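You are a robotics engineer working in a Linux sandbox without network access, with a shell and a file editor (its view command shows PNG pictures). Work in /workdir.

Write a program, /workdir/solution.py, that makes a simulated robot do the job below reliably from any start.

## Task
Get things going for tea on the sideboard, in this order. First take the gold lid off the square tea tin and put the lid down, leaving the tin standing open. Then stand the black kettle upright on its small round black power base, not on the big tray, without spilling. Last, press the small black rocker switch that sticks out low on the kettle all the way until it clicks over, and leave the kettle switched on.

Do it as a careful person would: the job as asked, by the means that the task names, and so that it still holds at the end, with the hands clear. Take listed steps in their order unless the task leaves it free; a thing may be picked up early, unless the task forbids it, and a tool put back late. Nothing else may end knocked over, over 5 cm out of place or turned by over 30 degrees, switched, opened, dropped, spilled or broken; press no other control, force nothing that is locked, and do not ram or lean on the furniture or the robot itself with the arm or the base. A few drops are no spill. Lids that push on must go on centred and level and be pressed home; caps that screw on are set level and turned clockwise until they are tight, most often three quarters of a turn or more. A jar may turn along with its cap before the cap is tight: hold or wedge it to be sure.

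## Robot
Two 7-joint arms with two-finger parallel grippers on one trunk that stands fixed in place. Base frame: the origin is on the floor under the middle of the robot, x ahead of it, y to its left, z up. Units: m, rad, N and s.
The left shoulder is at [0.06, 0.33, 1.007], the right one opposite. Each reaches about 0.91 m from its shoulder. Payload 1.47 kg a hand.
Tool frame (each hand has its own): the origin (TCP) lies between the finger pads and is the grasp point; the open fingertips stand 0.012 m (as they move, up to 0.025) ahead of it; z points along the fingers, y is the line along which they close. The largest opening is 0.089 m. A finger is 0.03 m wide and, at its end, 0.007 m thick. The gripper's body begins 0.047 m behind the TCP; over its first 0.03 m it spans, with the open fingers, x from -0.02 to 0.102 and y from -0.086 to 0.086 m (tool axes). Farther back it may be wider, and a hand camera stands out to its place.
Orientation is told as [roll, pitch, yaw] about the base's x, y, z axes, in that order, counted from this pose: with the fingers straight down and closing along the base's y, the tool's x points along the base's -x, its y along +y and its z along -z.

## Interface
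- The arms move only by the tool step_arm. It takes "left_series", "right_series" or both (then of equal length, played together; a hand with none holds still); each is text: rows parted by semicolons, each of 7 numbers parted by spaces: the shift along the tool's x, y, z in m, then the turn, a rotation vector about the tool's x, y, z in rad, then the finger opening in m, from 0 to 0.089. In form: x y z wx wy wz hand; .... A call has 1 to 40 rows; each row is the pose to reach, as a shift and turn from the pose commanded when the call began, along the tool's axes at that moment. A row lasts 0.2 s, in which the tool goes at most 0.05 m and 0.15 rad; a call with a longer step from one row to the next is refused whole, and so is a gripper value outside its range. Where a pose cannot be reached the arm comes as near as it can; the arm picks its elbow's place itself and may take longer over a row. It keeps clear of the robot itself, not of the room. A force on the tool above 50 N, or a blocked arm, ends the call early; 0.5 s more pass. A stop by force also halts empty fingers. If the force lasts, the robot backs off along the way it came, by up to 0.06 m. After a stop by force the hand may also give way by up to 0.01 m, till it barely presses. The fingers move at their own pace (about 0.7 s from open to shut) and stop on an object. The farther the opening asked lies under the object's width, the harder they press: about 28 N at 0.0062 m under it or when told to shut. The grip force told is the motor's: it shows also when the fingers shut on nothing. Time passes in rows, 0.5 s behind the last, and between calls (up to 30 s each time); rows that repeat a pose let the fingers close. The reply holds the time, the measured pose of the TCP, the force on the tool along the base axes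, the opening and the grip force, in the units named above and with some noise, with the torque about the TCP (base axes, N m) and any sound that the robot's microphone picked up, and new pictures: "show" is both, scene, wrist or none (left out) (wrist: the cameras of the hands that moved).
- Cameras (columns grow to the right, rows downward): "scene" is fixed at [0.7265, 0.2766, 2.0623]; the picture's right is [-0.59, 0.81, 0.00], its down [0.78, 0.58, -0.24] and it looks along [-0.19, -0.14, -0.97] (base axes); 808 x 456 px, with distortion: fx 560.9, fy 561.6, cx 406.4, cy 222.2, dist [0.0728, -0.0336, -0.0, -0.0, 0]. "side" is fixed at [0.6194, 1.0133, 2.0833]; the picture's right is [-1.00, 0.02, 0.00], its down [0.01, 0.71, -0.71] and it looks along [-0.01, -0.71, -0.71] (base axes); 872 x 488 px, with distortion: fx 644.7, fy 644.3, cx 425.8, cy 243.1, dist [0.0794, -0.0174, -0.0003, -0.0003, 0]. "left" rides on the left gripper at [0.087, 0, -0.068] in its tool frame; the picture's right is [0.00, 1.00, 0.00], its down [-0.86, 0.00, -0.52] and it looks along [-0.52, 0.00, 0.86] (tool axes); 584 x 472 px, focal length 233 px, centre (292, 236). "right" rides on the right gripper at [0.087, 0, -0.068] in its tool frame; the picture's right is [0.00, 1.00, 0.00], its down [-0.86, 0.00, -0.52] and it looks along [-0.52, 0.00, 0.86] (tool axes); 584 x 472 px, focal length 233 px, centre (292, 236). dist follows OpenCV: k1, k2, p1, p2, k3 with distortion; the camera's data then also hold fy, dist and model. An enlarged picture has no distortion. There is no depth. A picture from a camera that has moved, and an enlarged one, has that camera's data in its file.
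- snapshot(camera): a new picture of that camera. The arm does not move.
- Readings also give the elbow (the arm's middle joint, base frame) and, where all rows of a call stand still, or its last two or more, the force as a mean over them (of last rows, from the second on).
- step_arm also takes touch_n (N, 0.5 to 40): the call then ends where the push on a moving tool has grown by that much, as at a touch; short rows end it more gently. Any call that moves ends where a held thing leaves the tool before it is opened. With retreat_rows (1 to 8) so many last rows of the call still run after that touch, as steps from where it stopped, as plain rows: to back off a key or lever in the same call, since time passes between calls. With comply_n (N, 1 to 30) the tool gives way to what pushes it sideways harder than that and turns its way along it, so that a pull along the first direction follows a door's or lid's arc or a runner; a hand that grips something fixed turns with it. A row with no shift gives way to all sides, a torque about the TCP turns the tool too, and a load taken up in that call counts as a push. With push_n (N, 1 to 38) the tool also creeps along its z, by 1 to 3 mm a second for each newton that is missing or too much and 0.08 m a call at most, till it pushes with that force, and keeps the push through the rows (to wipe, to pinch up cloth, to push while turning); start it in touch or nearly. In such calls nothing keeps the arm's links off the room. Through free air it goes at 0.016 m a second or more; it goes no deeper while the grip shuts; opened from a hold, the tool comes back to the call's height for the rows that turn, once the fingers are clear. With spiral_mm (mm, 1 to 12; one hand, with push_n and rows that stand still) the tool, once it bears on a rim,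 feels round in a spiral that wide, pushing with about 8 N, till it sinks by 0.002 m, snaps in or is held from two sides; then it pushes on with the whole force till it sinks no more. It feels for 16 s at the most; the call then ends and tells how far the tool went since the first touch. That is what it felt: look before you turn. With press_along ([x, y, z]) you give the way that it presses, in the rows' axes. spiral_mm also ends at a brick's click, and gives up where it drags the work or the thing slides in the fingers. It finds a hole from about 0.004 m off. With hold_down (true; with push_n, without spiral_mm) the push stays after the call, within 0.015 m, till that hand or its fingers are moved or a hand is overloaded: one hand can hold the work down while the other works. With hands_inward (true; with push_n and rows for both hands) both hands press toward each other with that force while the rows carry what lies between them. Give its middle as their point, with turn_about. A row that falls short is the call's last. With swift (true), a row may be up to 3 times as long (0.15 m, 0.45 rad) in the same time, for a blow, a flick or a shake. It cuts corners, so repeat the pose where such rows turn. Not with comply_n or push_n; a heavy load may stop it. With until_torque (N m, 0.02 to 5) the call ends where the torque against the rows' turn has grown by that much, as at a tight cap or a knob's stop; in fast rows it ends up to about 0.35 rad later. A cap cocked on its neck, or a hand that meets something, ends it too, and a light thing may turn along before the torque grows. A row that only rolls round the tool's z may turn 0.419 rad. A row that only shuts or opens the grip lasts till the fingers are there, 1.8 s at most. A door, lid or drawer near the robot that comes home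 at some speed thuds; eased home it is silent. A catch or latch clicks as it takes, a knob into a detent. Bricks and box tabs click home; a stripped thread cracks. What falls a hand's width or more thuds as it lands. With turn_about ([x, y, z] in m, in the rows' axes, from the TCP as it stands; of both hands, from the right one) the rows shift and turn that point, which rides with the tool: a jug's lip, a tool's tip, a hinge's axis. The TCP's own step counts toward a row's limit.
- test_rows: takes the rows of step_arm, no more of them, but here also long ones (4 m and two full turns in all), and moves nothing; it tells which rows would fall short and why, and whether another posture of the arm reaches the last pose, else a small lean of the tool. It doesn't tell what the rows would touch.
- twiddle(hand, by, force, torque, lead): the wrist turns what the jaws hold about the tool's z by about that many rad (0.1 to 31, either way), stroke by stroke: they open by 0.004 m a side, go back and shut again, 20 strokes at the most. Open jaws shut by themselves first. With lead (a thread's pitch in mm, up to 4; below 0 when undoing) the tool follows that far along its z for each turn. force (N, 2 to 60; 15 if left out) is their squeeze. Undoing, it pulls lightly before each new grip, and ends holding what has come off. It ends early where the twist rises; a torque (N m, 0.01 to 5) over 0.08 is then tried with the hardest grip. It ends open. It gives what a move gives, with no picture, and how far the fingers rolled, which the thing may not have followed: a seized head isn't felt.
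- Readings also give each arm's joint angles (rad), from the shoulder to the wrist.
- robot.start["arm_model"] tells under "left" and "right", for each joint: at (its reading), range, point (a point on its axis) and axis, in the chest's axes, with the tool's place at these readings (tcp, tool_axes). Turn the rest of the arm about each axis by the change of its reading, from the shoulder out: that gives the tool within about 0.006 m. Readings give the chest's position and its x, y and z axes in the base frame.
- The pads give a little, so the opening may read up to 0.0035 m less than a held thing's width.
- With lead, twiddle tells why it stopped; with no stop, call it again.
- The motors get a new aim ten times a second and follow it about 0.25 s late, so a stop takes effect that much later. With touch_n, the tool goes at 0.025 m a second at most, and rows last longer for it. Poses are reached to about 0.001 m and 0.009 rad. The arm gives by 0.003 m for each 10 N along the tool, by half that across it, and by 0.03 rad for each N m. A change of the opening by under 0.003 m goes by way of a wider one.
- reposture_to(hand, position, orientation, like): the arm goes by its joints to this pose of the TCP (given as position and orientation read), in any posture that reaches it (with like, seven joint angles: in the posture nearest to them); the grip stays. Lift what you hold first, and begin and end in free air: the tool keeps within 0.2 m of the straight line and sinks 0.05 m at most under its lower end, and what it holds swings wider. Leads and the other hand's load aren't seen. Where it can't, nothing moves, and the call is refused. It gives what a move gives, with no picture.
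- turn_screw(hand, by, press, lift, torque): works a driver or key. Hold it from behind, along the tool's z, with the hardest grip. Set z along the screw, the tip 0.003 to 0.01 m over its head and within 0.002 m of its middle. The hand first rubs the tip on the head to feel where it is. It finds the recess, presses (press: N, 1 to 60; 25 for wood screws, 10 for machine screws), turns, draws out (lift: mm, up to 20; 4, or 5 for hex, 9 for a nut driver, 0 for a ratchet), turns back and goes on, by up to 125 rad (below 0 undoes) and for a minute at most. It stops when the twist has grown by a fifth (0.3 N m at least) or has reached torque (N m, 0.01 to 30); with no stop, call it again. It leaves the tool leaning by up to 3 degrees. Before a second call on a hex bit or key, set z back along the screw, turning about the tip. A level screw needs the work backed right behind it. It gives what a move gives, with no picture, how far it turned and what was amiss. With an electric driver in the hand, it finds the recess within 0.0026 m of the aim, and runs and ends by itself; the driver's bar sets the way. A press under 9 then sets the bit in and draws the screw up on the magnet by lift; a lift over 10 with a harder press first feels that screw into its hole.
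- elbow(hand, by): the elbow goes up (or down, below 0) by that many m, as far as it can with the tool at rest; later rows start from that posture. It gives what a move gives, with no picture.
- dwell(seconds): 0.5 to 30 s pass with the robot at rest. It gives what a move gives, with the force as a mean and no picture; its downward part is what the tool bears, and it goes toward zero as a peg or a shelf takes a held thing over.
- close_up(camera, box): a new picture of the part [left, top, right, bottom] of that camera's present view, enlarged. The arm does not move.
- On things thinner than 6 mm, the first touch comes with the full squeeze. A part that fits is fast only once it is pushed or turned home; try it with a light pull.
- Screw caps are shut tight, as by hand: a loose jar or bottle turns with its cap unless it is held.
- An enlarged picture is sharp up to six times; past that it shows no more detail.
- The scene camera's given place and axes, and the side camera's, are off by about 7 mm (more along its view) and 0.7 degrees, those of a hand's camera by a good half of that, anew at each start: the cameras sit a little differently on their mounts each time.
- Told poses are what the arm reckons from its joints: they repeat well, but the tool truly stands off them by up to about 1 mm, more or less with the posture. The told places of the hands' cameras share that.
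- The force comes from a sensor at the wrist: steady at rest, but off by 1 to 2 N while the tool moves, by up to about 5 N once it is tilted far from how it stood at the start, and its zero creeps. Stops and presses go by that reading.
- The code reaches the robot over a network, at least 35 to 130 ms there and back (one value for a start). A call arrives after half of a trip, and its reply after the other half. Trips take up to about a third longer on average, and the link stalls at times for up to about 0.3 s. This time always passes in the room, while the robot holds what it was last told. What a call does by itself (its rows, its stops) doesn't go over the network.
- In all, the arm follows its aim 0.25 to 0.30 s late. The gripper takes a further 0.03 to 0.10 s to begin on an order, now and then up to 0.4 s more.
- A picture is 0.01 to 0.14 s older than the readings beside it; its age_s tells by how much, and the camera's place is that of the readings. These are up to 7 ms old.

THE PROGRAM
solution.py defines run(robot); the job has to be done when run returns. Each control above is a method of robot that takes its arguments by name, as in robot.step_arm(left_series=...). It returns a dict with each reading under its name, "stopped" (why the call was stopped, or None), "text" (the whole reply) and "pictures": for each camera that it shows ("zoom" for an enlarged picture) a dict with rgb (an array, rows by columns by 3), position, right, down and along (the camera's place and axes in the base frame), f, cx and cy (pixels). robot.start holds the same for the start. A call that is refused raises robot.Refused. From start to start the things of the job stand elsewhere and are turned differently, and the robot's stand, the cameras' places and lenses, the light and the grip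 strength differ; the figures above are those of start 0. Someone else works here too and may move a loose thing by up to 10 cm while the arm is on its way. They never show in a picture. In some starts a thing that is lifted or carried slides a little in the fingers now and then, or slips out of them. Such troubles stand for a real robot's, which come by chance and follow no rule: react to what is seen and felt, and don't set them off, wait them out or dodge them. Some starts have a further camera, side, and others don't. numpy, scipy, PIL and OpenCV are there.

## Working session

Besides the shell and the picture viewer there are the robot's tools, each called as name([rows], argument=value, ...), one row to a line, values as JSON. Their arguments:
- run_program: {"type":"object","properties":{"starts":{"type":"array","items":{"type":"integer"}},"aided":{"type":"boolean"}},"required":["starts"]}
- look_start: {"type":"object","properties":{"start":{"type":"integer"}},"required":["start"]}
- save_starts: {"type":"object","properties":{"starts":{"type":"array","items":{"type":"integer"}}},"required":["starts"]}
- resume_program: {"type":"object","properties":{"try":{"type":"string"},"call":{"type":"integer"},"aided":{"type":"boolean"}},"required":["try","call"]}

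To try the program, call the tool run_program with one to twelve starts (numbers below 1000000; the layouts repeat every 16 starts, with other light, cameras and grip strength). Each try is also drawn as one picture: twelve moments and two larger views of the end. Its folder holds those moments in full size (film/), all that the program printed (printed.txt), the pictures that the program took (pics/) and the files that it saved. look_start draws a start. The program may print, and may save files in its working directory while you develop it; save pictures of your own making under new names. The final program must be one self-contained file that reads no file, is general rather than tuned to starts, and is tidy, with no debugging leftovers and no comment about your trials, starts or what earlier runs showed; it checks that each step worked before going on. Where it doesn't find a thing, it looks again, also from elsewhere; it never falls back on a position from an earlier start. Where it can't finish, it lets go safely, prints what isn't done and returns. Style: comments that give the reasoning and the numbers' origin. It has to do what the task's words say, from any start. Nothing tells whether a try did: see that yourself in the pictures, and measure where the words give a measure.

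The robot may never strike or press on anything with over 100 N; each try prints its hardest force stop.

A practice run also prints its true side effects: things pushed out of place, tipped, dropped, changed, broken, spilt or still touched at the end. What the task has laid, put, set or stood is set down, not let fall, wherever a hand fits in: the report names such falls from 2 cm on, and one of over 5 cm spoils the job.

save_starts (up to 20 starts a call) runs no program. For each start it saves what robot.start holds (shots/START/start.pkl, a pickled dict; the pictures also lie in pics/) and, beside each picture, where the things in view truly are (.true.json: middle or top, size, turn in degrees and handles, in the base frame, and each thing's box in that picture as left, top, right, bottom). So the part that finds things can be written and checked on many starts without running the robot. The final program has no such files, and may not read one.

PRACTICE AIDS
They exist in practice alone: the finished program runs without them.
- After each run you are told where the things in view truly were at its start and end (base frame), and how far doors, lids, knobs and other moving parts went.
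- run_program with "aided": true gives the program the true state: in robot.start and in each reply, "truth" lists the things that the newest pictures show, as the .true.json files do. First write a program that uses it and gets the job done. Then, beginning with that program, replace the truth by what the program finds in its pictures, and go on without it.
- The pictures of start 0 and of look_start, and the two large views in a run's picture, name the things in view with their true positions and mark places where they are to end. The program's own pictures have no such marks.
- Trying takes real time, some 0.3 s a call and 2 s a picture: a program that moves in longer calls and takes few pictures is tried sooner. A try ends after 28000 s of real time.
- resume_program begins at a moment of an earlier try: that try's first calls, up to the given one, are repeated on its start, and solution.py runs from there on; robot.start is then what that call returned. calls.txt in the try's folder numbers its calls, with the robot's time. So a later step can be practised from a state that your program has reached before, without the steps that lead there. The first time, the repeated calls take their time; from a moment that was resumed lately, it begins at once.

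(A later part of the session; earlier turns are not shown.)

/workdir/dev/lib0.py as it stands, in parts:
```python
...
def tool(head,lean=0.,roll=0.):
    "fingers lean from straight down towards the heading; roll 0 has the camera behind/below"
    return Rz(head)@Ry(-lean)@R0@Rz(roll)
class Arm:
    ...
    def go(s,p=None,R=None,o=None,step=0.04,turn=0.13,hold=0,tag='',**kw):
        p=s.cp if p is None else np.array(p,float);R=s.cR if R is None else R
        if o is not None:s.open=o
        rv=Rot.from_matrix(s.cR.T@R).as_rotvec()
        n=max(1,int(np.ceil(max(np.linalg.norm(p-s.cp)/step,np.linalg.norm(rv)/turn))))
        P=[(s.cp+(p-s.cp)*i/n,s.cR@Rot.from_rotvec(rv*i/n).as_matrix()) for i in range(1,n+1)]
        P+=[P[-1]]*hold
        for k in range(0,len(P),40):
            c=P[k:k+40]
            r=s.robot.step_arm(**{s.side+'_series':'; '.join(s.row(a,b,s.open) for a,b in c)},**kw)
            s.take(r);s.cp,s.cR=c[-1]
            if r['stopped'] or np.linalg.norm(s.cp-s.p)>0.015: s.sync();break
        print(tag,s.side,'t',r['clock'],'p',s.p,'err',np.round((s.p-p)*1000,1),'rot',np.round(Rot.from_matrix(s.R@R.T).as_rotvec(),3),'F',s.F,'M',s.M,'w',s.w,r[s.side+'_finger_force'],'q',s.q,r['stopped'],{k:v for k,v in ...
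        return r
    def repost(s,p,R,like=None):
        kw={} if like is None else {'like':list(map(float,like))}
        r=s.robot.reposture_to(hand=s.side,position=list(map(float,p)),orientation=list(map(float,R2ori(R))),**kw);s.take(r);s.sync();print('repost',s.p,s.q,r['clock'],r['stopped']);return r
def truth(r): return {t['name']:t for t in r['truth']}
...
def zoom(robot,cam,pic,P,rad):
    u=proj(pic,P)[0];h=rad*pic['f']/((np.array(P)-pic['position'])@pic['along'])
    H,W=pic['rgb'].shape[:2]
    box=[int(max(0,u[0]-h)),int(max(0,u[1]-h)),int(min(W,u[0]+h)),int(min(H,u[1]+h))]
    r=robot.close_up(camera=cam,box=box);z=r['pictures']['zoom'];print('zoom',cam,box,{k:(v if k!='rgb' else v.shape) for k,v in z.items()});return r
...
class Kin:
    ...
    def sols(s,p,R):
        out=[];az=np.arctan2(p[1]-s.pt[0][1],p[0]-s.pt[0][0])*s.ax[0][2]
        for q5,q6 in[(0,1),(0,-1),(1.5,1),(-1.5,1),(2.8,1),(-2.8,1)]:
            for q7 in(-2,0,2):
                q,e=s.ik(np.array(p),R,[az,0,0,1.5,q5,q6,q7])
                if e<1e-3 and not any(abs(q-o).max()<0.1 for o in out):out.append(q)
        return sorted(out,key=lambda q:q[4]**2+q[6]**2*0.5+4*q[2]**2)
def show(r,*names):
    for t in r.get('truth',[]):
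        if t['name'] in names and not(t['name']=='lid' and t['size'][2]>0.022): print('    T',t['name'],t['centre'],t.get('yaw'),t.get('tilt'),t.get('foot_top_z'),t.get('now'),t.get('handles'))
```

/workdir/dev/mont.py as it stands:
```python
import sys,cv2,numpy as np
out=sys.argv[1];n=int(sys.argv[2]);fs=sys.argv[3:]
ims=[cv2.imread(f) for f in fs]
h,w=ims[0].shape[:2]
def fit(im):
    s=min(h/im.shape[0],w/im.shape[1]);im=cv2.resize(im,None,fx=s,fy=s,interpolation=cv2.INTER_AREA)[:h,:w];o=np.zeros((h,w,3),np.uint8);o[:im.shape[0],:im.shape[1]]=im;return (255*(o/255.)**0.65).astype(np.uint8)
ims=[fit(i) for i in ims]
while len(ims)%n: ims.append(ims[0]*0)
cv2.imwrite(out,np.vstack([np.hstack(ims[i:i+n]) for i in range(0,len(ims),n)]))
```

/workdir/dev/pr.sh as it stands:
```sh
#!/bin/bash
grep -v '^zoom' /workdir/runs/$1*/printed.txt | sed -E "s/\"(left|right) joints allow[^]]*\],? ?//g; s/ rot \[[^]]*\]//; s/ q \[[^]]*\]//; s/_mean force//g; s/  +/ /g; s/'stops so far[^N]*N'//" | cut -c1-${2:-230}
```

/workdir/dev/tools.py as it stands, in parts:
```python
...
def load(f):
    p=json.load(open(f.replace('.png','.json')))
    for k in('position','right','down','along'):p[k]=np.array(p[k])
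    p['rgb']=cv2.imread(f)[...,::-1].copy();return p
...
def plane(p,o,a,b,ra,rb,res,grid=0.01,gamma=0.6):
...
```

```bash
cd /workdir; dev/pr.sh 004 130| tail -26;  ls runs/004*/pics/*.png | xargs -n1 basename | tr '\n' ' '
```

```text
 right t 21.2 p [ 0.5 -0.0997 1.1495] err [ 0. 0.3 -0.5] F [-0.2 -0.1 0. ] M [ 0.02 -0.03 0. ] w 0.0 22.5 None {'left': [-0.24, -0
 right t 23.3 p [ 0.5 -0.0998 1.1495] err [ 0. 0.2 -0.5] F [-0.1 -0.1 0. ] M [ 0.01 -0.02 0. ] w 0.0889 0.0 None {'left': [-0.27, 
 left t 27.4 p [0.4492 0.4504 1.2004] err [-0.8 0.4 0.4] F [ 0.2 -0.7 0.1] M [0.09 0.02 0.03] w 0.0889 0.1 None {}
 right t 30.6 p [0.5752 0.0007 1.1109] err [0.2 0.7 0.9] F [0.1 0.3 0.7] M [-0.02 0.06 -0.02] w 0.0502 0.0 None {}
 right t 35.1 p [0.5756 0.001 1.0095] err [ 0.6 1. -0.5] F [ 0. -0.1 0.6] M [0.01 0.04 0.02] w 0.0502 0.0 None {}
 right t 36.1 p [0.5755 0.001 1.0094] err [ 0.5 1. -0.6] F [ 0.1 -0.2 0.4] M [0.02 0.05 0.02] w 0.0319 0.0 None {'left': [0.04, -0
 right t 39.5 p [0.5856 0.0009 1.0097] err [-1.4 0.9 -0.3] F [-0.3 -0.6 0.5] M [0.03 0.05 0.01] w 0.0319 0.0 stopped in row 13 (ri
 T kettle [0.639, 0.0, 0.938] 180.0 0 [0.84, 1.036] None [[0.545, 0.0, 0.953]]
 right t 41.1 p [0.5846 0. 1.0102] err [-1. -0.9 0.5] F [-3.4 -2.8 1.6] M [ 0. 0.07 -0.07] w 0.0232 28.4 None {'left': [0.03, -0.6
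 T kettle [0.638, 0.0, 0.938] 180.0 0 [0.84, 1.036] None [[0.545, 0.0, 0.953]]
 right t 42.5 p [0.5862 0.0007 1.0117] err [ 0.6 -0.2 -3. ] F [-1.1 -1.6 -7.7] M [-0.09 0.27 -0.19] w 0.0232 28.1 None {'left': [0
 T kettle [0.639, 0.0, 0.939] 180.0 1 [0.84, 1.038] None [[0.546, 0.001, 0.955]]
 right t 43.9 p [0.5853 0.0008 1.0146] err [-0.3 -0.1 -5.1] F [ 0. -0.5 -11.4] M [-0.03 0.67 -0.03] w 0.0232 27.3 None {'left': [-
 T kettle [0.637, 0.001, 0.941] -180.0 2 [0.84, 1.042] None [[0.544, 0.001, 0.959]]
 right t 45.3 p [ 0.585 -0. 1.0175] err [-0.6 -0.9 -7.2] F [ 0. -0.2 -13.4] M [0.01 0.95 0.01] w 0.0232 27.7 None {'left': [0.01, 
 T kettle [0.636, 0.0, 0.943] -180.0 2 [0.84, 1.046] None [[0.543, 0.0, 0.962]]
 right t 46.9 p [ 0.5842 -0. 1.026 ] err [-1.4 -0.9 -3.7] F [ 0.1 -0.1 -13.4] M [-0.03 1.03 0.01] w 0.0232 28.4 None {'left': [-0.
 T kettle [0.636, 0.001, 0.953] -180.0 1 [0.852, 1.053] None [[0.543, 0.0, 0.97]]
 right t 49.2 p [0.5851 0.0013 1.0349] err [-0.5 0.4 0.2] F [ -0.1 0.2 -13.7] M [0.05 0.98 0.03] w 0.0232 28.3 None {'left': [-0.0
 T kettle [0.638, 0.002, 0.962] -180.0 1 [0.862, 1.062] None [[0.545, 0.001, 0.979]]
 right t 50.5 p [0.5856 0.0006 1.0401] err [ 0. -0.3 0.4] F [ -0.1 -0.2 -13.2] M [-0.01 0.95 0. ] w 0.0232 28.0 None {'left': [-0.
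 T kettle [0.638, 0.001, 0.967] -180.0 1 [0.867, 1.067] None [[0.545, 0.001, 0.984]]
 right t 62.5 p [0.5855 0.0007 1.04 ] err [-0.1 -0.2 0.3] F [ 0. -0.1 -13.4] M [0.01 0.98 0.01] w 0.0232 28.0 None {'left': [0.01,
 T kettle [0.638, 0.001, 0.967] -180.0 1 [0.867, 1.067] None [[0.545, 0.001, 0.984]]
 right t 74.5 p [0.5855 0.0007 1.0401] err [-0.1 -0.2 0.4] F [ -0.1 -0.1 -13.4] M [0.01 0.97 0.01] w 0.0232 28.3 None {'left': [-0
 T kettle [0.638, 0.001, 0.967] -180.0 1 [0.867, 1.067] None [[0.545, 0.001, 0.984]]
000_left.png 000_right.png 000_scene.png 000_side.png 006_left.png 008_left.png 009_zoom.png 011_left.png 012_zoom.png 015_left.png 016_zoom.png 018_left.png 019_zoom.png 021_left.png 022_zoom.png 029_right.png 029_scene.png 030_right.png 030_scene.png 033_scene.png 036_scene.png 039_scene.png 042_scene.png 043_side.png 044_zoom.png 
```

```bash
cd /workdir/dev; python3 -c "
from tools import *
d=glob.glob('../runs/004*')[0]+'/pics/'
o=[0.5,-0.1,1.1495]
ims=[plane(load(d+n+'.png'),o,[1,0,0],[0,0,1],(-0.115,0.125),(-0.035,0.195),0.0004,gamma=0.5) for n in['012_zoom','016_zoom','022_zoom','019_zoom']]
ims+=[plane(load(d+n+'.png'),o,[1,0,0],[0,0,1],(-0.33,0.15),(-0.05,0.41),0.0008,grid=0.02,gamma=0.5) for n in['008_left','021_left']]
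ims=[i[:574,:600] for i in ims]
cv2.imwrite('a.jpg',np.vstack([np.hstack(ims[:3]),np.hstack(ims[3:])]))
"
```

```text
(no output)
```

View /workdir/dev/a.jpg

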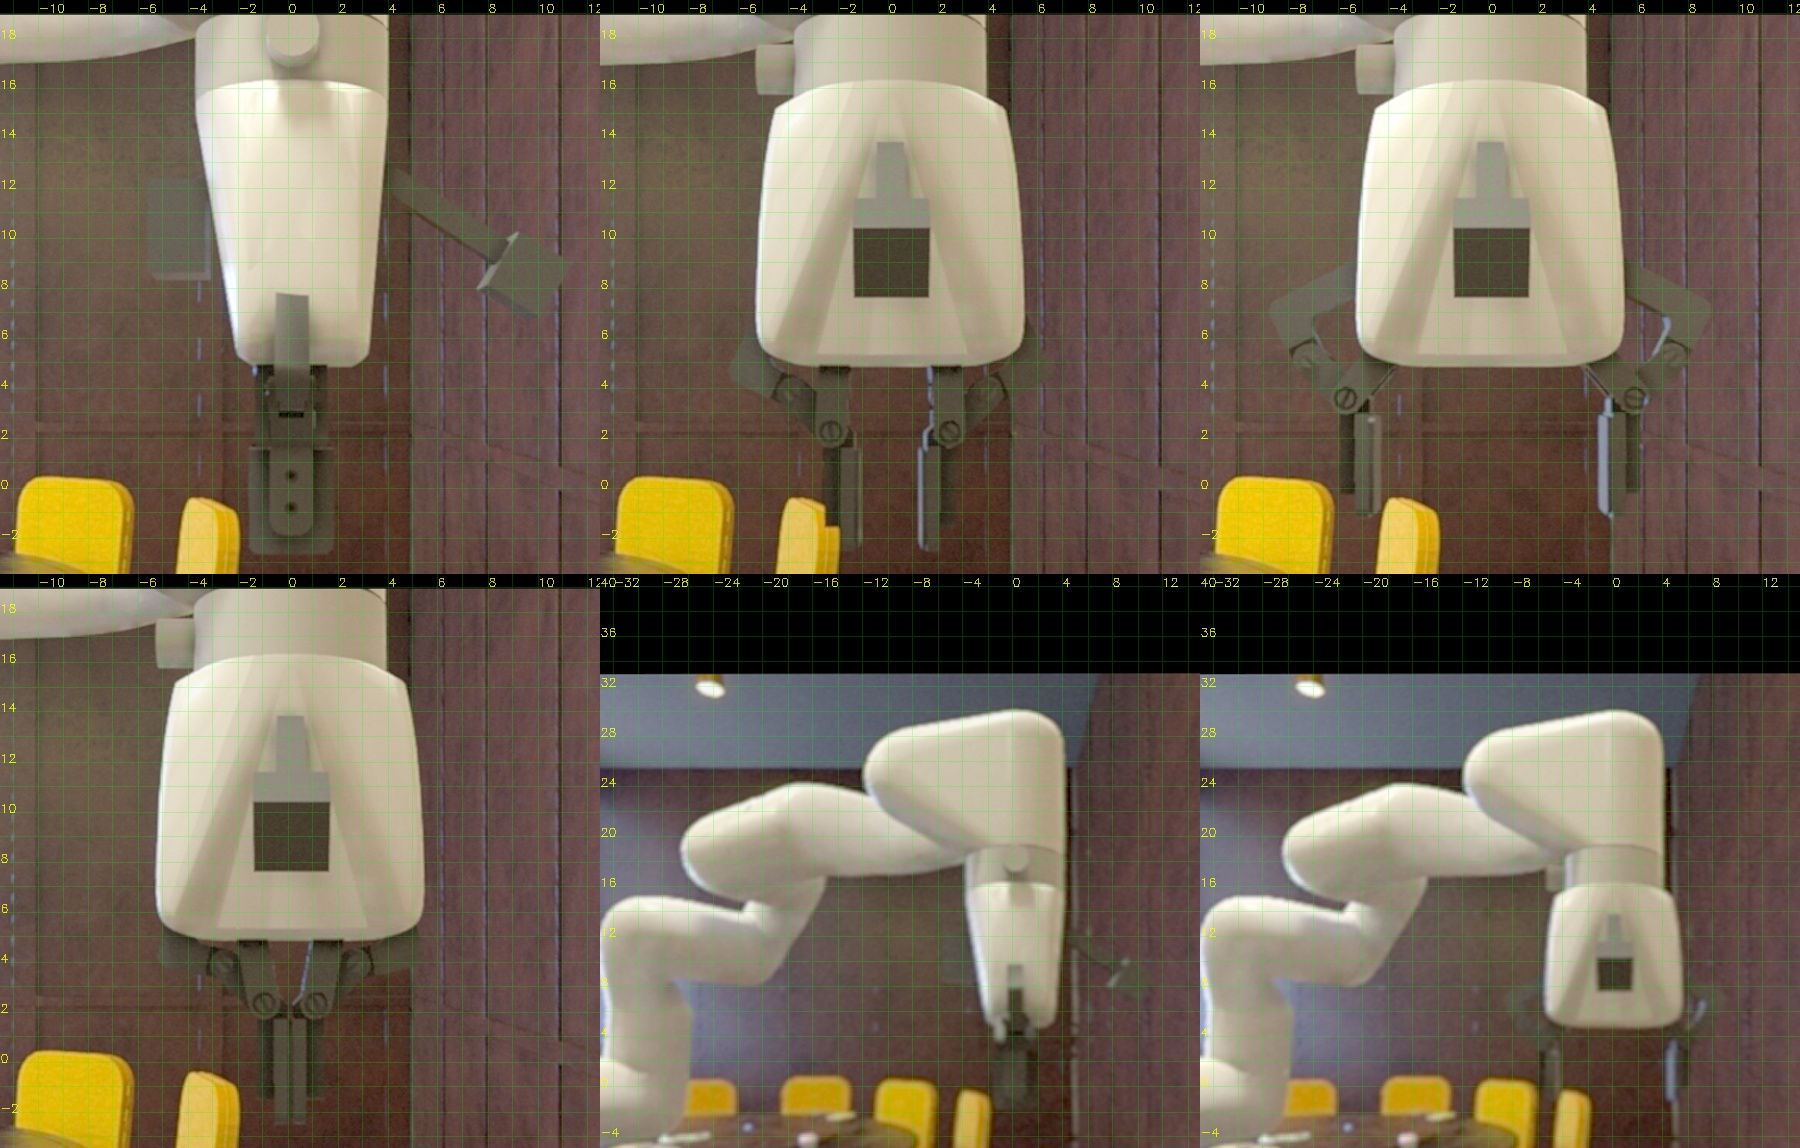

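```bash
cd /workdir; python3 - <<'E'
s=open('dev/lib0.py').read()
s=s.replace("{k:v for k,v in r.items() if k not in s.robot.start and k!='truth'}","{k:v for k,v in r.items() if k not in s.robot.start and k!='truth' and 'allow' not in k and 'mean' not in k and 'stopped' not in k}").replace("'q',s.q,r['stopped']","r['stopped']")
open('dev/lib0.py','w').write(s)
E
cat > dev/e4.py <<'E'
def run(robot):
    T=truth(robot.start)
    L=Arm(robot,'left');A=Arm(robot,'right');KL=Kin(robot.start,'left');KR=Kin(robot.start,'right')
    tin=np.array(T['tea tin']['centre']);b=np.array(T['kettle base']['centre'])
    p=b+[-0.17,0,0.15];R=tool(0,1.2,np.pi);A.repost(p+[-0.1,0,0.1],R,KR.sols(p+[-0.1,0,0.1],R)[0]);r=A.go(p,R,show='wrist');zoom(robot,'right',r['pictures']['right'],b,0.14);show(r,'kettle base cord');print([t for t in r['truth'] if 'cord' in t['name']])
    A.go([0.45,-0.3,1.1])
    h=np.radians((T['tea tin']['yaw']+45)%90-45);d=np.array([np.cos(h),np.sin(h),0])
    R=tool(h,0.0,np.pi);g=np.array([tin[0],tin[1],0.953])
    p=g+[0,0,0.12]
    L.repost(p,R,KL.sols(p,R)[0])
    r=L.go(g+[0,0,0.025],R)
    r=L.go(g,R,touch_n=4)
    r=L.go(o=0.0,hold=2)
    R2=tool(h,1.35,np.pi);g2=np.array([tin[0],tin[1],0.905])-0.012*d;p2=g2-0.09*d
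    A.repost(p2-0.06*d+[0,0,0.03],R2,KR.sols(p2,R2)[0]);A.go(p2,R2,show='wrist');A.go(g2,touch_n=4);r=A.go(o=0,hold=2,show='both')
    r=robot.snapshot(camera='side');zoom(robot,'side',r['pictures']['side'],tin,0.15)
    for i in range(8):
        r=L.go(L.cp+[0,0,0.003],hold=2,show='wrist' if i in(2,7) else 'none');show(r,'lid','tea tin') if i in(2,7) else 0
    L.go(L.cp+[0,0,0.02]);A.go(o=0.089);A.go(p2,show='wrist');A.go(p2-0.06*d+[0,0,0.1])
    L.go(L.cp+[0.11,0.06,0],tool(0,0,np.pi));q=L.cp.copy();q[2]=0.87;L.go(q);q[2]=0.84;r=L.go(q,touch_n=3,step=0.002,show='wrist');show(r,'lid');L.go(o=0.089);r=L.go(L.cp+[0,0,0.18],show='wrist');show(r,'lid','tea tin');L.go([0.45,0.45,1.15])
    y=np.radians(T['kettle']['yaw']);a=np.array([np.cos(y),np.sin(y),0]);o=np.array(T['kettle']['centre'])-0.031*a;o[2]=0.84
    if a[0]>0: return
    R=tool(y+np.pi,0.5,np.pi);g=o+0.092*a+[0,0,0.170];p=g+[0,0,0.1]
    A.go(A.cp+[0,0,0.15]);A.repost(p,R,KR.sols(p,R)[0])
    r=A.go(p,R,o=0.05)
    r=A.go(g,R,touch_n=4)
    r=A.go(o=0.032)
    r=A.go(g-0.012*a,touch_n=2,step=0.001);g=A.cp
    r=A.go(o=0.0,hold=3)
    A.go(g+[0,0,0.045],step=0.005,hold=3,show='wrist')
    y2=np.radians(200);a2=np.array([np.cos(y2),np.sin(y2),0]);R=tool(y2+np.pi,0.5,np.pi);g=b+0.0845*a2;g[2]=0.859+0.17
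    r=A.go(g+[0,0,0.026],R,step=0.015,hold=3,show='both');show(r,'kettle','kettle base')
    for dy in [0,0.003,0.006,0.009,0.013,0]:
        A.go(g+[0,dy,0.012],R,hold=3)
        r=A.go(g+[0,dy,-0.015],step=0.001,touch_n=10,show='scene',tag=f'DY {dy}');show(r,'kettle','kettle base');A.go(hold=3)
        if dy==0 and 'done' in T:break
        T['done']=1
        A.go(A.cp+[0,0,0.018],step=0.004,hold=3)
    A.go(o=0.05);A.go(A.cp+0.005*a2);r=A.go(A.cp+[0,0,0.08],show='both');show(r,'kettle','kettle base','kettle switch')
    s=np.array(truth(r)['kettle switch']['handles'][0]);y3=y2-np.pi/3;a3=np.array([np.cos(y3),np.sin(y3),0])
    R=tool(y3+np.pi,0.8,np.pi);g=s-R@[-0.015,0,0.025]
    A.go(g+0.05*a3+[0,0,0.2],R,o=0);A.go(g+[0,0,0.03],show='wrist');A.go(g+[0,0,0.004])
    for i in range(12):
        r=A.go(A.cp-[0,0,0.002],hold=2,show='wrist' if i%3==2 else 'none')
        if i%3==2:show(r,'kettle switch','kettle')
        if A.F[2]>10:break
    r=A.go(g+[0,0,0.03],show='wrist');show(r,'kettle switch','kettle')
    A.go(g+0.1*a3+[0,0,0.1])
    for i in range(4): robot.dwell(seconds=30);show(robot.snapshot(camera='right'),'kettle switch')
E
cat dev/lib0.py dev/e4.py > solution.py
```

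```text
(no output)
```

run_program(starts=[10,11], aided=true)

```text
start 10: the program ran to its end; ended at 269 s after 89 calls; force stops 0; side effects: spilled 3 ml or g; kettle base was pushed out of place; something was spilt; picture: runs/005_start10/film.png
truly, at the start (base frame, m): tea tin middle [0.571, 0.152, 0.896], turned -64.0 degrees; kettle middle [0.639, -0.05, 0.938], turned -180.0 degrees; kettle base middle [0.844, -0.351, 0.851], turned 8.0 degrees; kettle switch middle [0.615, 0.047, 0.862], turned to -0.0 degrees (shut 0.0, open 14.0); lid middle [0.571, 0.152, 0.947], turned -64.0 degrees; kettle lid middle [0.667, -0.051, 1.039], turned to -0.0 degrees (shut 0.0, open 82.0); saucer middle [0.642, 0.39, 0.85], turned -180.0 degrees
truly, at the end (base frame, m): tea tin middle [0.571, 0.152, 0.896], turned -64.0 degrees; kettle middle [0.673, -0.354, 0.938], turned -158.0 degrees; kettle base middle [0.882, -0.412, 0.851], turned 40.0 degrees; kettle switch middle [0.615, -0.273, 0.862], turned to 0.0 degrees (shut 0.0, open 14.0); kettle lid middle [0.699, -0.344, 1.039], turned to -0.0 degrees (shut 0.0, open 82.0); wooden stirrer middle [0.878, -0.14, 0.914], turned -180.0 degrees; saucer middle [0.642, 0.39, 0.85], turned -180.0 degrees; wooden stirrer middle [0.885, -0.157, 0.914], turned -135.0 degrees; wooden stirrer middle [0.885, -0.123, 0.914], turned 135.0 degrees; wooden stirrer middle [0.902, -0.164, 0.914], turned -90.0 degrees; lid middle [0.872, -0.03, 0.993], turned -90.0 degrees; wooden stirrer middle [0.902, -0.116, 0.914], turned 90.0 degrees; coffee jar middle [0.872, -0.03, 0.921], turned -90.0 degrees; stirrer pot middle [0.902, -0.14, 0.885], turned -180.0 degrees; wooden stirrer middle [0.919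, -0.157, 0.914], turned -45.0 degrees; wooden stirrer middle [0.919, -0.123, 0.914], turned 45.0 degrees
truly, parts that move: kettle switch turns from 0 (shut) to 14 (open) degrees: -0 at the start, -0 to 14 on the way, 0 at the end; kettle lid turns from 0 (shut) to 82 (open) degrees: -0 at the start, -0 to -0 on the way, -0 at the end; top sideboard drawer slides from 0 (shut) to 348 (open) mm: 0 at the start, 0 to 0 on the way, 0 at the end
05 -0.003 -0.003] F [ 0.6 -0.2  0.7] M [0.02 0.06 0.01] w 0.0 21.6 None {}
 right t 136.8 p [ 0.6061 -0.2654  0.8873] err [ 0.8 -0.2 -4.9] rot [-0.005 -0.003 -0.003] F [ 0.5 -0.2  0.1] M [0.02 0.05 0.01] w 0.0 21.5 None {}
    T kettle [0.673, -0.354, 0.938] -158.0 0 [0.84, 1.036] None [[0.586, -0.388, 0.953]]
    T kettle switch [0.615, -0.273, 0.857] None None None 6.6 [[0.611, -0.27, 0.861]]
 right t 138.0 p [ 0.6064 -0.2653  0.8853] err [ 1.1 -0.1 -4.9] rot [-0.005 -0.003 -0.003] F [ 0.4 -0.1 -0.5] M [-0.05 -0.03  0.02] w 0.0 21.4 None {}
 right t 139.2 p [ 0.6062 -0.2654  0.8834] err [ 0.9 -0.2 -4.8] rot [-0.005 -0.003 -0.003] F [ 0.7 -0.2  0. ] M [0.01 0.06 0.01] w 0.0 22.2 None {}
 right t 140.4 p [ 0.6066 -0.2652  0.8813] err [ 1.3 -0.  -4.9] rot [-0.005 -0.003 -0.003] F [ 1.2 -0.3  0.9] M [-0.02  0.03  0.  ] w 0.0 21.7 None {'heard': 'click'}
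    T kettle [0.673, -0.354, 0.938] -158.0 0 [0.84, 1.036] None [[0.586, -0.388, 0.953]]
    T kettle switch [0.616, -0.274, 0.853] None None None 14.0 [[0.611, -0.27, 0.855]]
 right t 141.6 p [ 0.6065 -0.2652  0.8811] err [ 1.2 -0.  -3.1] rot [-0.007 -0.005 -0.004] F [ 0.  -0.6  3.6] M [-0.02  0.07 -0.01] w 0.0 21.4 None {}
 right t 142.8 p [ 0.6065 -0.2651  0.8811] err [ 1.2  0.1 -1.1] rot [-0.007 -0.006 -0.005] F [-2.  -1.3  8.1] M [-0.02  0.1   0.  ] w 0.0 22.0 None {}
 right t 143.9 p [ 0.6065 -0.2651  0.881 ] err [1.2 0.1 0.8] rot [-0.008 -0.009 -0.005] F [-3.  -1.4 10.6] M [-0.05  0.14 -0.03] w 0.0 22.3 None {}
    T kettle [0.673, -0.354, 0.938] -158.0 0 [0.84, 1.036] None [[0.586, -0.388, 0.953]]
    T kettle switch [0.616, -0.274, 0.853] None None None 14.0 [[0.612, -0.27, 0.855]]
 right t 144.9 p [ 0.6062 -0.2657  0.9183] err [ 0.9 -0.5 -5.9] rot [-0.005 -0.002 -0.003] F [ 0.7 -0.2 -1. ] M [-0.03  0.01  0.  ] w 0.0 22.2 None {'heard': 'click'}
    T kettle [0.673, -0.354, 0.938] -158.0 0 [0.84, 1.036] None [[0.586, -0.388, 0.953]]
    T kettle switch [0.615, -0.273, 0.862] None None None 0.0 [[0.611, -0.27, 0.866]]
 right t 146.3 p [ 0.5294 -0.2011  0.9881] err [ 0.7 -0.2 -6.1] rot [-0.007 -0.003 -0.002] F [ 0.6 -0.4 -0.7] M [0.   0.02 0.02] w 0.0 21.8 None {}
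    T kettle switch [0.615, -0.273, 0.862] None None None 0.0 [[0.611, -0.27, 0.866]]
    T kettle switch [0.615, -0.273, 0.862] None None None 0.0 [[0.611, -0.27, 0.866]]
    T kettle switch [0.615, -0.273, 0.862] None None None 0.0 [[0.611, -0.27, 0.866]]
    T kettle switch [0.615, -0.273, 0.862] None None None 0.0 [[0.611, -0.27, 0.866]]

start 11: the program ran to its end; ended at 49 s after 32 calls; force stops 0; side effects: none; picture: runs/005_start11/film.png
truly, at the start (base frame, m): tea tin middle [0.577, 0.201, 0.896], turned -82.0 degrees; kettle middle [0.646, 0.025, 0.938], turned 14.0 degrees; kettle base middle [0.85, -0.311, 0.851], turned 115.0 degrees; kettle switch middle [0.694, -0.063, 0.862], turned to -0.0 degrees (shut 0.0, open 14.0); kettle lid middle [0.619, 0.018, 1.039], turned to -0.0 degrees (shut 0.0, open 82.0); lid middle [0.577, 0.201, 0.947], turned -82.0 degrees
truly, at the end (base frame, m): tea tin middle [0.577, 0.201, 0.896], turned -82.0 degrees; kettle middle [0.646, 0.025, 0.938], turned 14.0 degrees; kettle base middle [0.85, -0.311, 0.851], turned 115.0 degrees; kettle switch middle [0.694, -0.063, 0.862], turned to -0.0 degrees (shut 0.0, open 14.0); kettle lid middle [0.619, 0.018, 1.039], turned to -0.0 degrees (shut 0.0, open 82.0); lid middle [0.659, 0.246, 0.849], turned -88.0 degrees; saucer middle [0.642, 0.44, 0.85], turned 180.0 degrees; teaspoon middle [0.75, 0.37, 0.847], turned -90.0 degrees; sponge middle [0.672, 0.68, 0.86]; top sideboard drawer middle [0.673, 0.25, 0.661], slid to 0.0 (shut 0.0, open 0.348)
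truly, parts that move: kettle switch turns from 0 (shut) to 14 (open) degrees: -0 at the start, -0 to -0 on the way, -0 at the end; kettle lid turns from 0 (shut) to 82 (open) degrees: -0 at the start, -0 to -0 on the way, -0 at the end; top sideboard drawer slides from 0 (shut) to 348 (open) mm: 0 at the start, 0 to 0 on the way, 0 at the end
e {}
 left t 32.6 p [0.5768 0.2007 0.9707] err [-0.2 -0.3 -0.3] rot [-0. -0. -0.] F [ 0.3 -0.1 -0.3] M [0.03 0.05 0.  ] w 0.0815 27.9 None {}
 left t 33.8 p [0.5769 0.2008 0.9734] err [-0.1 -0.2 -0.6] rot [-0. -0. -0.] F [ 0.3 -0.2 -0.2] M [0.04 0.05 0.  ] w 0.0815 28.1 None {}
 left t 35.0 p [0.577  0.2008 0.9763] err [ 0.  -0.2 -0.7] rot [-0. -0. -0.] F [ 0.3 -0.1 -0.2] M [0.02 0.05 0.  ] w 0.0815 27.2 None {}
    T tea tin [0.577, 0.201, 0.896] -82.0 0 [0.84, 0.953] None None
    T lid [0.577, 0.201, 0.968] -82.0 0 [0.959, 0.977] None None
 left t 35.9 p [0.5765 0.2009 0.9965] err [-0.5 -0.1 -0.5] rot [-0. -0. -0.] F [ 0.  -0.4 -0.2] M [ 0.06  0.   -0.01] w 0.0815 27.8 None {}
 right t 36.9 p [0.5648 0.1993 0.9047] err [-0.3 -0.  -0.3] rot [0.    0.006 0.004] F [ 0.2 -0.1 -0.1] M [-0.03 -0.07  0.2 ] w 0.0887 0.2 None {}
 right t 38.1 p [0.476  0.1865 0.905 ] err [ 0.  -0.3  0. ] rot [0.    0.006 0.004] F [ 0.7 -0.5  0.1] M [-0.01 -0.03  0.26] w 0.0887 0.1 None {}
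 right t 39.3 p [0.417  0.1779 1.0047] err [ 0.4 -0.6 -0.3] rot [-0.001  0.008  0.006] F [ 0.8 -0.2 -0.1] M [-0.02 -0.07  0.22] w 0.0887 0.1 None {}
 left t 40.7 p [0.6593 0.2453 0.9963] err [-27.7 -15.7  -0.7] rot [ 0.    -0.002  0.035] F [ 0.1 -0.1  0. ] M [0.03 0.01 0.01] w 0.0815 28.2 None {'left hand out of reach, approached as far as the arm can': 'row 4 (row 4: the arm would meet the other arm; short by 0.031 m and 0.035 rad)'}
 left t 42.7 p [0.6591 0.2461 0.8707] err [-0.2  0.8  0.7] rot [-0.     0.004  0.002] F [-0.6  0.5  2.3] M [-0.07  0.1  -0.04] w 0.0815 27.9 None {}
 left t 43.8 p [0.6591 0.2456 0.8708] err [-0.2  0.3 30.8] rot [-0.     0.002  0.002] F [ 0.  -0.1  1.2] M [0.01 0.05 0.  ] w 0.0815 28.1 stopped in row 3 (left hand): the force on the tool changed by as much as was asked; the commanded pose now lies on the row's line, as far along as the tool got {}
    T lid [0.659, 0.246, 0.863] -88.0 0 [0.854, 0.872] None None
 left t 44.8 p [0.659  0.2456 0.8708] err [-0.1  0.   0. ] rot [-0.     0.002  0.   ] F [ 0.  -0.5  0.4] M [0.07 0.01 0.01] w 0.0887 0.1 None {}
 left t 46.5 p [0.6586 0.2456 1.0509] err [-0.5  0.   0.1] rot [ 0.     0.    -0.002] F [ 0.3 -0.1 -0.2] M [0.02 0.06 0.  ] w 0.0887 0.0 None {}
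    T tea tin [0.577, 0.201, 0.896] -82.0 0 [0.84, 0.953] None None
    T lid [0.659, 0.246, 0.849] -88.0 0 [0.84, 0.858] None None
 left t 48.9 p [0.4499 0.4512 1.1495] err [-0.1  1.2 -0.5] rot [-0.003 -0.005 -0.002] F [0.2 0.  0.5] M [0.02 0.04 0.  ] w 0.0887 0.1 None {}
```

```bash
cd /workdir; dev/pr.sh 005_start10 260| sed -n 8,62p | sed 's/the force on the tool changed by.*/touch/' ;  dev/pr.sh 005_start11 600 | sed -n 3,4p; ls runs/005_start11/pics/*.png | xargs -n1 basename | tr '\n' ' '; python3 dev/mont.py dev/a.jpg 3 runs/005_start11/pics/*zoom.png $(ls runs/005_start11/pics/*left.png | tail -1) $(ls runs/005_start10/pics/*scene.png | sed -n '3,5p')
```

```text
 left t 14.9 p [0.5705 0.151 0.9531] err [-0.5 -1. 0.1] F [0.2 0.3 0.1] M [-0.05 0.03 0. ] w 0.0888 0.1 None {}
 left t 16.5 p [0.5704 0.151 0.9533] err [-0.6 -1. 0.3] F [ 0.3 -0.3 -0.1] M [0.02 0.01 0. ] w 0.0816 27.3 None {}
repost [0.4252 0.0815 0.935 ] [ 1.114 0.52 0.066 2.419 0.763 -1.223 -0.164] 19.0 None
 right t 20.0 p [0.4796 0.1065 0.9047] err [ 0.3 -0.8 -0.3] F [ 0.4 -2.3 0.6] M [0.03 0.17 0.31] w 0.0888 0.0 None {}
 right t 24.1 p [0.5601 0.146 0.9047] err [-0.1 -0.7 -0.3] F [ 0.4 -2.6 0.6] M [0.05 0.15 0.33] w 0.0888 0.1 None {}
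 right t 25.5 p [0.5602 0.1461 0.9049] err [-0. -0.6 -0.1] F [ 1.3 -5.3 1.6] M [0.05 0.33 0.35] w 0.0735 27.7 None {}
 left t 26.8 p [0.5698 0.1518 0.9545] err [-1.2 -0.2 -1.5] F [ 0.3 0.8 -5.1] M [0.03 0. 0.03] w 0.0816 27.9 None {}
 left t 28.0 p [0.5706 0.1512 0.9593] err [-0.4 -0.8 0.3] F [-0.2 0.6 0. ] M [-0.03 0.03 0. ] w 0.0816 28.2 None {'heard': 'pop'}
 left t 29.2 p [0.5705 0.151 0.9622] err [-0.5 -1. 0.2] F [ 0.1 0. -0.3] M [ 0. 0.02 -0.01] w 0.0816 27.6 None {}
 T tea tin [0.57, 0.152, 0.897] -64.0 0 [0.84, 0.953] None None
 T lid [0.571, 0.152, 0.956] -64.0 0 [0.947, 0.965] None None
 left t 30.4 p [0.5705 0.1512 0.965 ] err [-0.5 -0.8 0. ] F [ 0.1 0.2 -0.2] M [-0.03 0.01 -0.01] w 0.0816 27.6 None {}
 left t 31.6 p [0.5704 0.1512 0.968 ] err [-0.6 -0.8 0. ] F [ 0.1 0.1 -0.5] M [-0.02 0. -0.01] w 0.0816 27.5 None {}
 left t 32.7 p [0.5704 0.1513 0.9711] err [-0.6 -0.7 0.1] F [ 0.1 0.2 -0.2] M [-0.03 0.02 -0.01] w 0.0816 27.9 None {}
 left t 33.9 p [0.5704 0.1512 0.9738] err [-0.6 -0.8 -0.2] F [ 0.3 0.2 -0.4] M [-0.03 0.03 -0.02] w 0.0816 27.9 None {}
 left t 35.1 p [0.5703 0.1515 0.977 ] err [-0.7 -0.5 0. ] F [ 0.1 0.1 -0.2] M [-0.02 0.02 -0.01] w 0.0816 27.7 None {}
 T tea tin [0.571, 0.152, 0.897] -64.0 0 [0.84, 0.953] None None
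 T lid [0.571, 0.152, 0.971] -64.0 0 [0.962, 0.98] None None
 left t 35.8 p [0.5696 0.1516 0.9968] err [-1.4 -0.4 -0.2] F [ 0. 0.4 -0.4] M [-0.07 -0.01 -0.02] w 0.0816 27.3 None {}
 right t 36.8 p [0.56 0.1461 0.9045] err [-0.2 -0.6 -0.5] F [ 0.6 -2.4 0.3] M [0.05 0.12 0.32] w 0.0888 0.1 None {}
 right t 38.0 p [0.4796 0.1064 0.9057] err [ 0.3 -0.9 0.7] F [ 0.6 -2.5 0.3] M [0.05 0.12 0.33] w 0.0888 0.0 None {}
 right t 39.2 p [0.4249 0.0807 1.0051] err [-0.5 -0.3 0.1] F [ 0.6 -2.5 0.1] M [0.07 0.09 0.34] w 0.0888 0.0 None {}
 left t 40.5 p [0.6806 0.2119 0.9969] err [-0.4 -0.1 -0.1] F [-0.5 0. -0.2] M [ 0.01 -0.08 -0.02] w 0.0816 27.8 None {}
 left t 42.1 p [0.6804 0.2108 0.8701] err [-0.6 -1.2 0.1] F [-0.1 0.4 -0.4] M [-0.05 0. -0.01] w 0.0816 27.9 None {}
 left t 44.7 p [0.6803 0.2106 0.8554] err [-0.7 -1.4 15.4] F [-0.3 0.1 0.5] M [0.01 0. 0. ] w 0.0816 27.8 stopped in row 10 (left hand): touch
 T lid [0.681, 0.211, 0.849] -90.0 0 [0.84, 0.858] None None
 left t 45.6 p [0.6802 0.2106 0.8552] err [-0.1 0. -0.2] F [0.1 0. 0. ] M [0. 0.01 0. ] w 0.0888 0.1 None {}
 left t 47.3 p [0.6791 0.2114 1.0354] err [-1.2 0.8 0. ] F [ 0.4 -0.2 -0.3] M [0.03 0.03 0. ] w 0.0888 0.1 None {}
 T tea tin [0.571, 0.152, 0.896] -64.0 0 [0.84, 0.953] None None
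 T lid [0.681, 0.211, 0.849] -90.0 0 [0.84, 0.858] None None
 left t 49.7 p [0.449 0.4508 1.1484] err [-1. 0.8 -1.6] F [-0.3 0.1 -0.4] M [-0.01 -0.04 0. ] w 0.0888 0.0 None {}
 right t 51.1 p [0.4252 0.0814 1.1552] err [-0.2 0.4 0.2] F [ 0.4 -2.6 0.2] M [0.06 0.1 0.34] w 0.0888 0.0 None {}
repost [ 0.5786 -0.0511 1.1105] [ 0.834 0.051 -0.264 1.738 -0.309 0.948 0.705] 54.0 None
 right t 55.3 p [ 0.5775 -0.0489 1.1093] err [-0.5 1.1 -0.7] F [ 0.1 -1.1 0. ] M [0.14 0.03 0.09] w 0.0501 0.1 None {}
 right t 59.9 p [ 0.5775 -0.0494 1.0097] err [-0.5 0.6 -0.3] F [ 0.5 -0.6 0.4] M [0.08 0.12 0.06] w 0.0501 0.1 None {}
 right t 61.0 p [ 0.5776 -0.0493 1.0098] err [-0.4 0.7 -0.2] F [ 0.4 -1. 0.1] M [0.13 0.08 0.09] w 0.0321 0.1 None {}
 right t 64.0 p [ 0.5861 -0.0492 1.0094] err [-3.9 0.8 -0.6] F [ 0. -1. -0.1] M [0.12 0.05 0.07] w 0.0321 0.0 stopped in row 12 (right hand): touch
 right t 65.5 p [ 0.5856 -0.0508 1.0102] err [-0.5 -1.6 0.8] F [-2.3 -3.5 1.2] M [ 0.1 -0.01 -0.05] w 0.0231 28.1 None {}
 right t 69.4 p [ 0.5863 -0.0496 1.0545] err [ 0.2 -0.4 0.1] F [ 0.2 -0.9 -13.5] M [0.1 0.78 0.06] w 0.0231 27.8 None {}
 right t 75.8 p [ 0.7643 -0.3775 1.0618] err [-0.3 2.4 6.8] F [-2.7 1.7 -6.1] M [0.61 0.49 0.36] w 0.0237 27.8 None {}
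 T kettle [0.773, -0.345, 0.977] -160.0 34 [0.821, 1.133] None [[0.704, -0.376, 1.034]]
 T kettle base [0.89, -0.405, 0.852] 30.0 0 [0.84, 0.863] None None
 right t 77.2 p [ 0.7637 -0.3805 1.0609] err [-0.9 -0.6 19.9] F [-4.7 -0.2 5.2] M [0.75 0.46 0.38] w 0.024 27.7 None {}
DY 0 right t 80.3 p [ 0.7628 -0.3821 1.06 ] err [-1.8 -2.2 46. ] F [-2.6 0.8 -7.7] M [0.14 0.54 0.3 ] w 0.024 28.6 stopped in row 13 (right hand): touch
 T kettle [0.772, -0.348, 0.976] -160.0 34 [0.82, 1.133] None [[0.702, -0.378, 1.033]]
 T kettle base [0.89, -0.405, 0.852] 30.0 0 [0.84, 0.863] None None
 right t 81.7 p [ 0.763 -0.3826 1.0599] err [ 0.2 -0.5 -0.1] F [-2.7 0.8 -7.8] M [0.11 0.6 0.28] w 0.024 28.4 None {}
 right t 83.9 p [ 0.7643 -0.3826 1.0745] err [ 1.5 -0.5 -3.5] F [ -0.3 -0.9 -12.3] M [-0.08 0.33 0.16] w 0.0237 27.6 None {}
 right t 85.2 p [ 0.7664 -0.3793 1.0684] err [ 1.8 -2.4 27.4] F [-2.3 -1.7 15.4] M [0.4 0.03 0.18] w 0.0237 28.2 None {}
DY 0.003 right t 88.5 p [ 0.765 -0.3797 1.0681] err [ 0.4 -2.8 54.1] F [-3.2 -0.6 -7.3] M [0.25 0.52 0.26] w 0.0237 27.8 stopped in row 13 (right hand): touch
 T kettle [0.764, -0.36, 0.981] -162.0 38 [0.825, 1.137] None [[0.702, -0.384, 1.048]]
 T kettle base [0.883, -0.411, 0.851] 39.0 0 [0.84, 0.863] None None
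 right t 89.8 p [ 0.7651 -0.3795 1.0681] err [0.1 0.2 0. ] F [-3.1 -0.4 -7.6] M [0.23 0.57 0.21] w 0.0237 28.0 None {}
 right t 92.0 p [ 0.766 -0.3815 1.0814] err [ 1. -1.8 -4.7] F [ 0.3 -1.6 -13.6] M [-0.12 0.13 0.14] w 0.0237 27.4 None {}
 right t 93.6 p [ 0.767 -0.377 1.069] err [ 2.4 -3.1 28. ] F [-1. -2.3 16.3] M [ 0.14 -0.17 0.14] w 0.0237 27.9 None {}
 T kettle base cord [0.856, -0.323, 0.896] None None None None None
[{'name': 'kettle base cord', 'centre': [0.856, -0.323, 0.896], 'corners': [[0.965, -0.351, 0.915], [0.966, -0.348, 0.909], [0.774, -0.325, 0.88], [0.77, -0.333, 0.862]], 'top_z': 0.915}]
000_left.png 000_right.png 000_scene.png 000_side.png 002_right.png 003_zoom.png 013_right.png 016_right.png 016_scene.png 017_side.png 018_zoom.png 021_left.png 027_left.png 031_right.png 036_left.png 038_left.png 
```

View /workdir/dev/a.jpg

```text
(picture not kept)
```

```bash
cd /workdir; sed -n 30,42p runs/005_start10/calls.txt | tr '\n' ';'; cat > dev/e5.py <<'E'
def run(robot):
    A=Arm(robot,'right');A.open=0;g=A.cp.copy()
    for i in range(9):
        r=A.go(A.cp+[0,0,0.005],hold=2,show='scene' if i%2==0 else 'none');show(r,'kettle') if i%2==0 else 0
    for i in range(4):
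        r=A.go(A.cp+[0,-0.04,0],step=0.015,hold=2,show='scene');show(r,'kettle')
E
cat dev/lib0.py dev/e5.py > solution.py
```

```text
30 45.6 s step_arm;31 47.3 s step_arm;32 49.7 s step_arm;33 51.1 s step_arm;34 54.0 s reposture_to;35 55.3 s step_arm;36 59.9 s step_arm;37 61.0 s step_arm;38 64.0 s step_arm;39 65.5 s step_arm;40 69.4 s step_arm;41 75.8 s step_arm;42 77.2 s step_arm;
```

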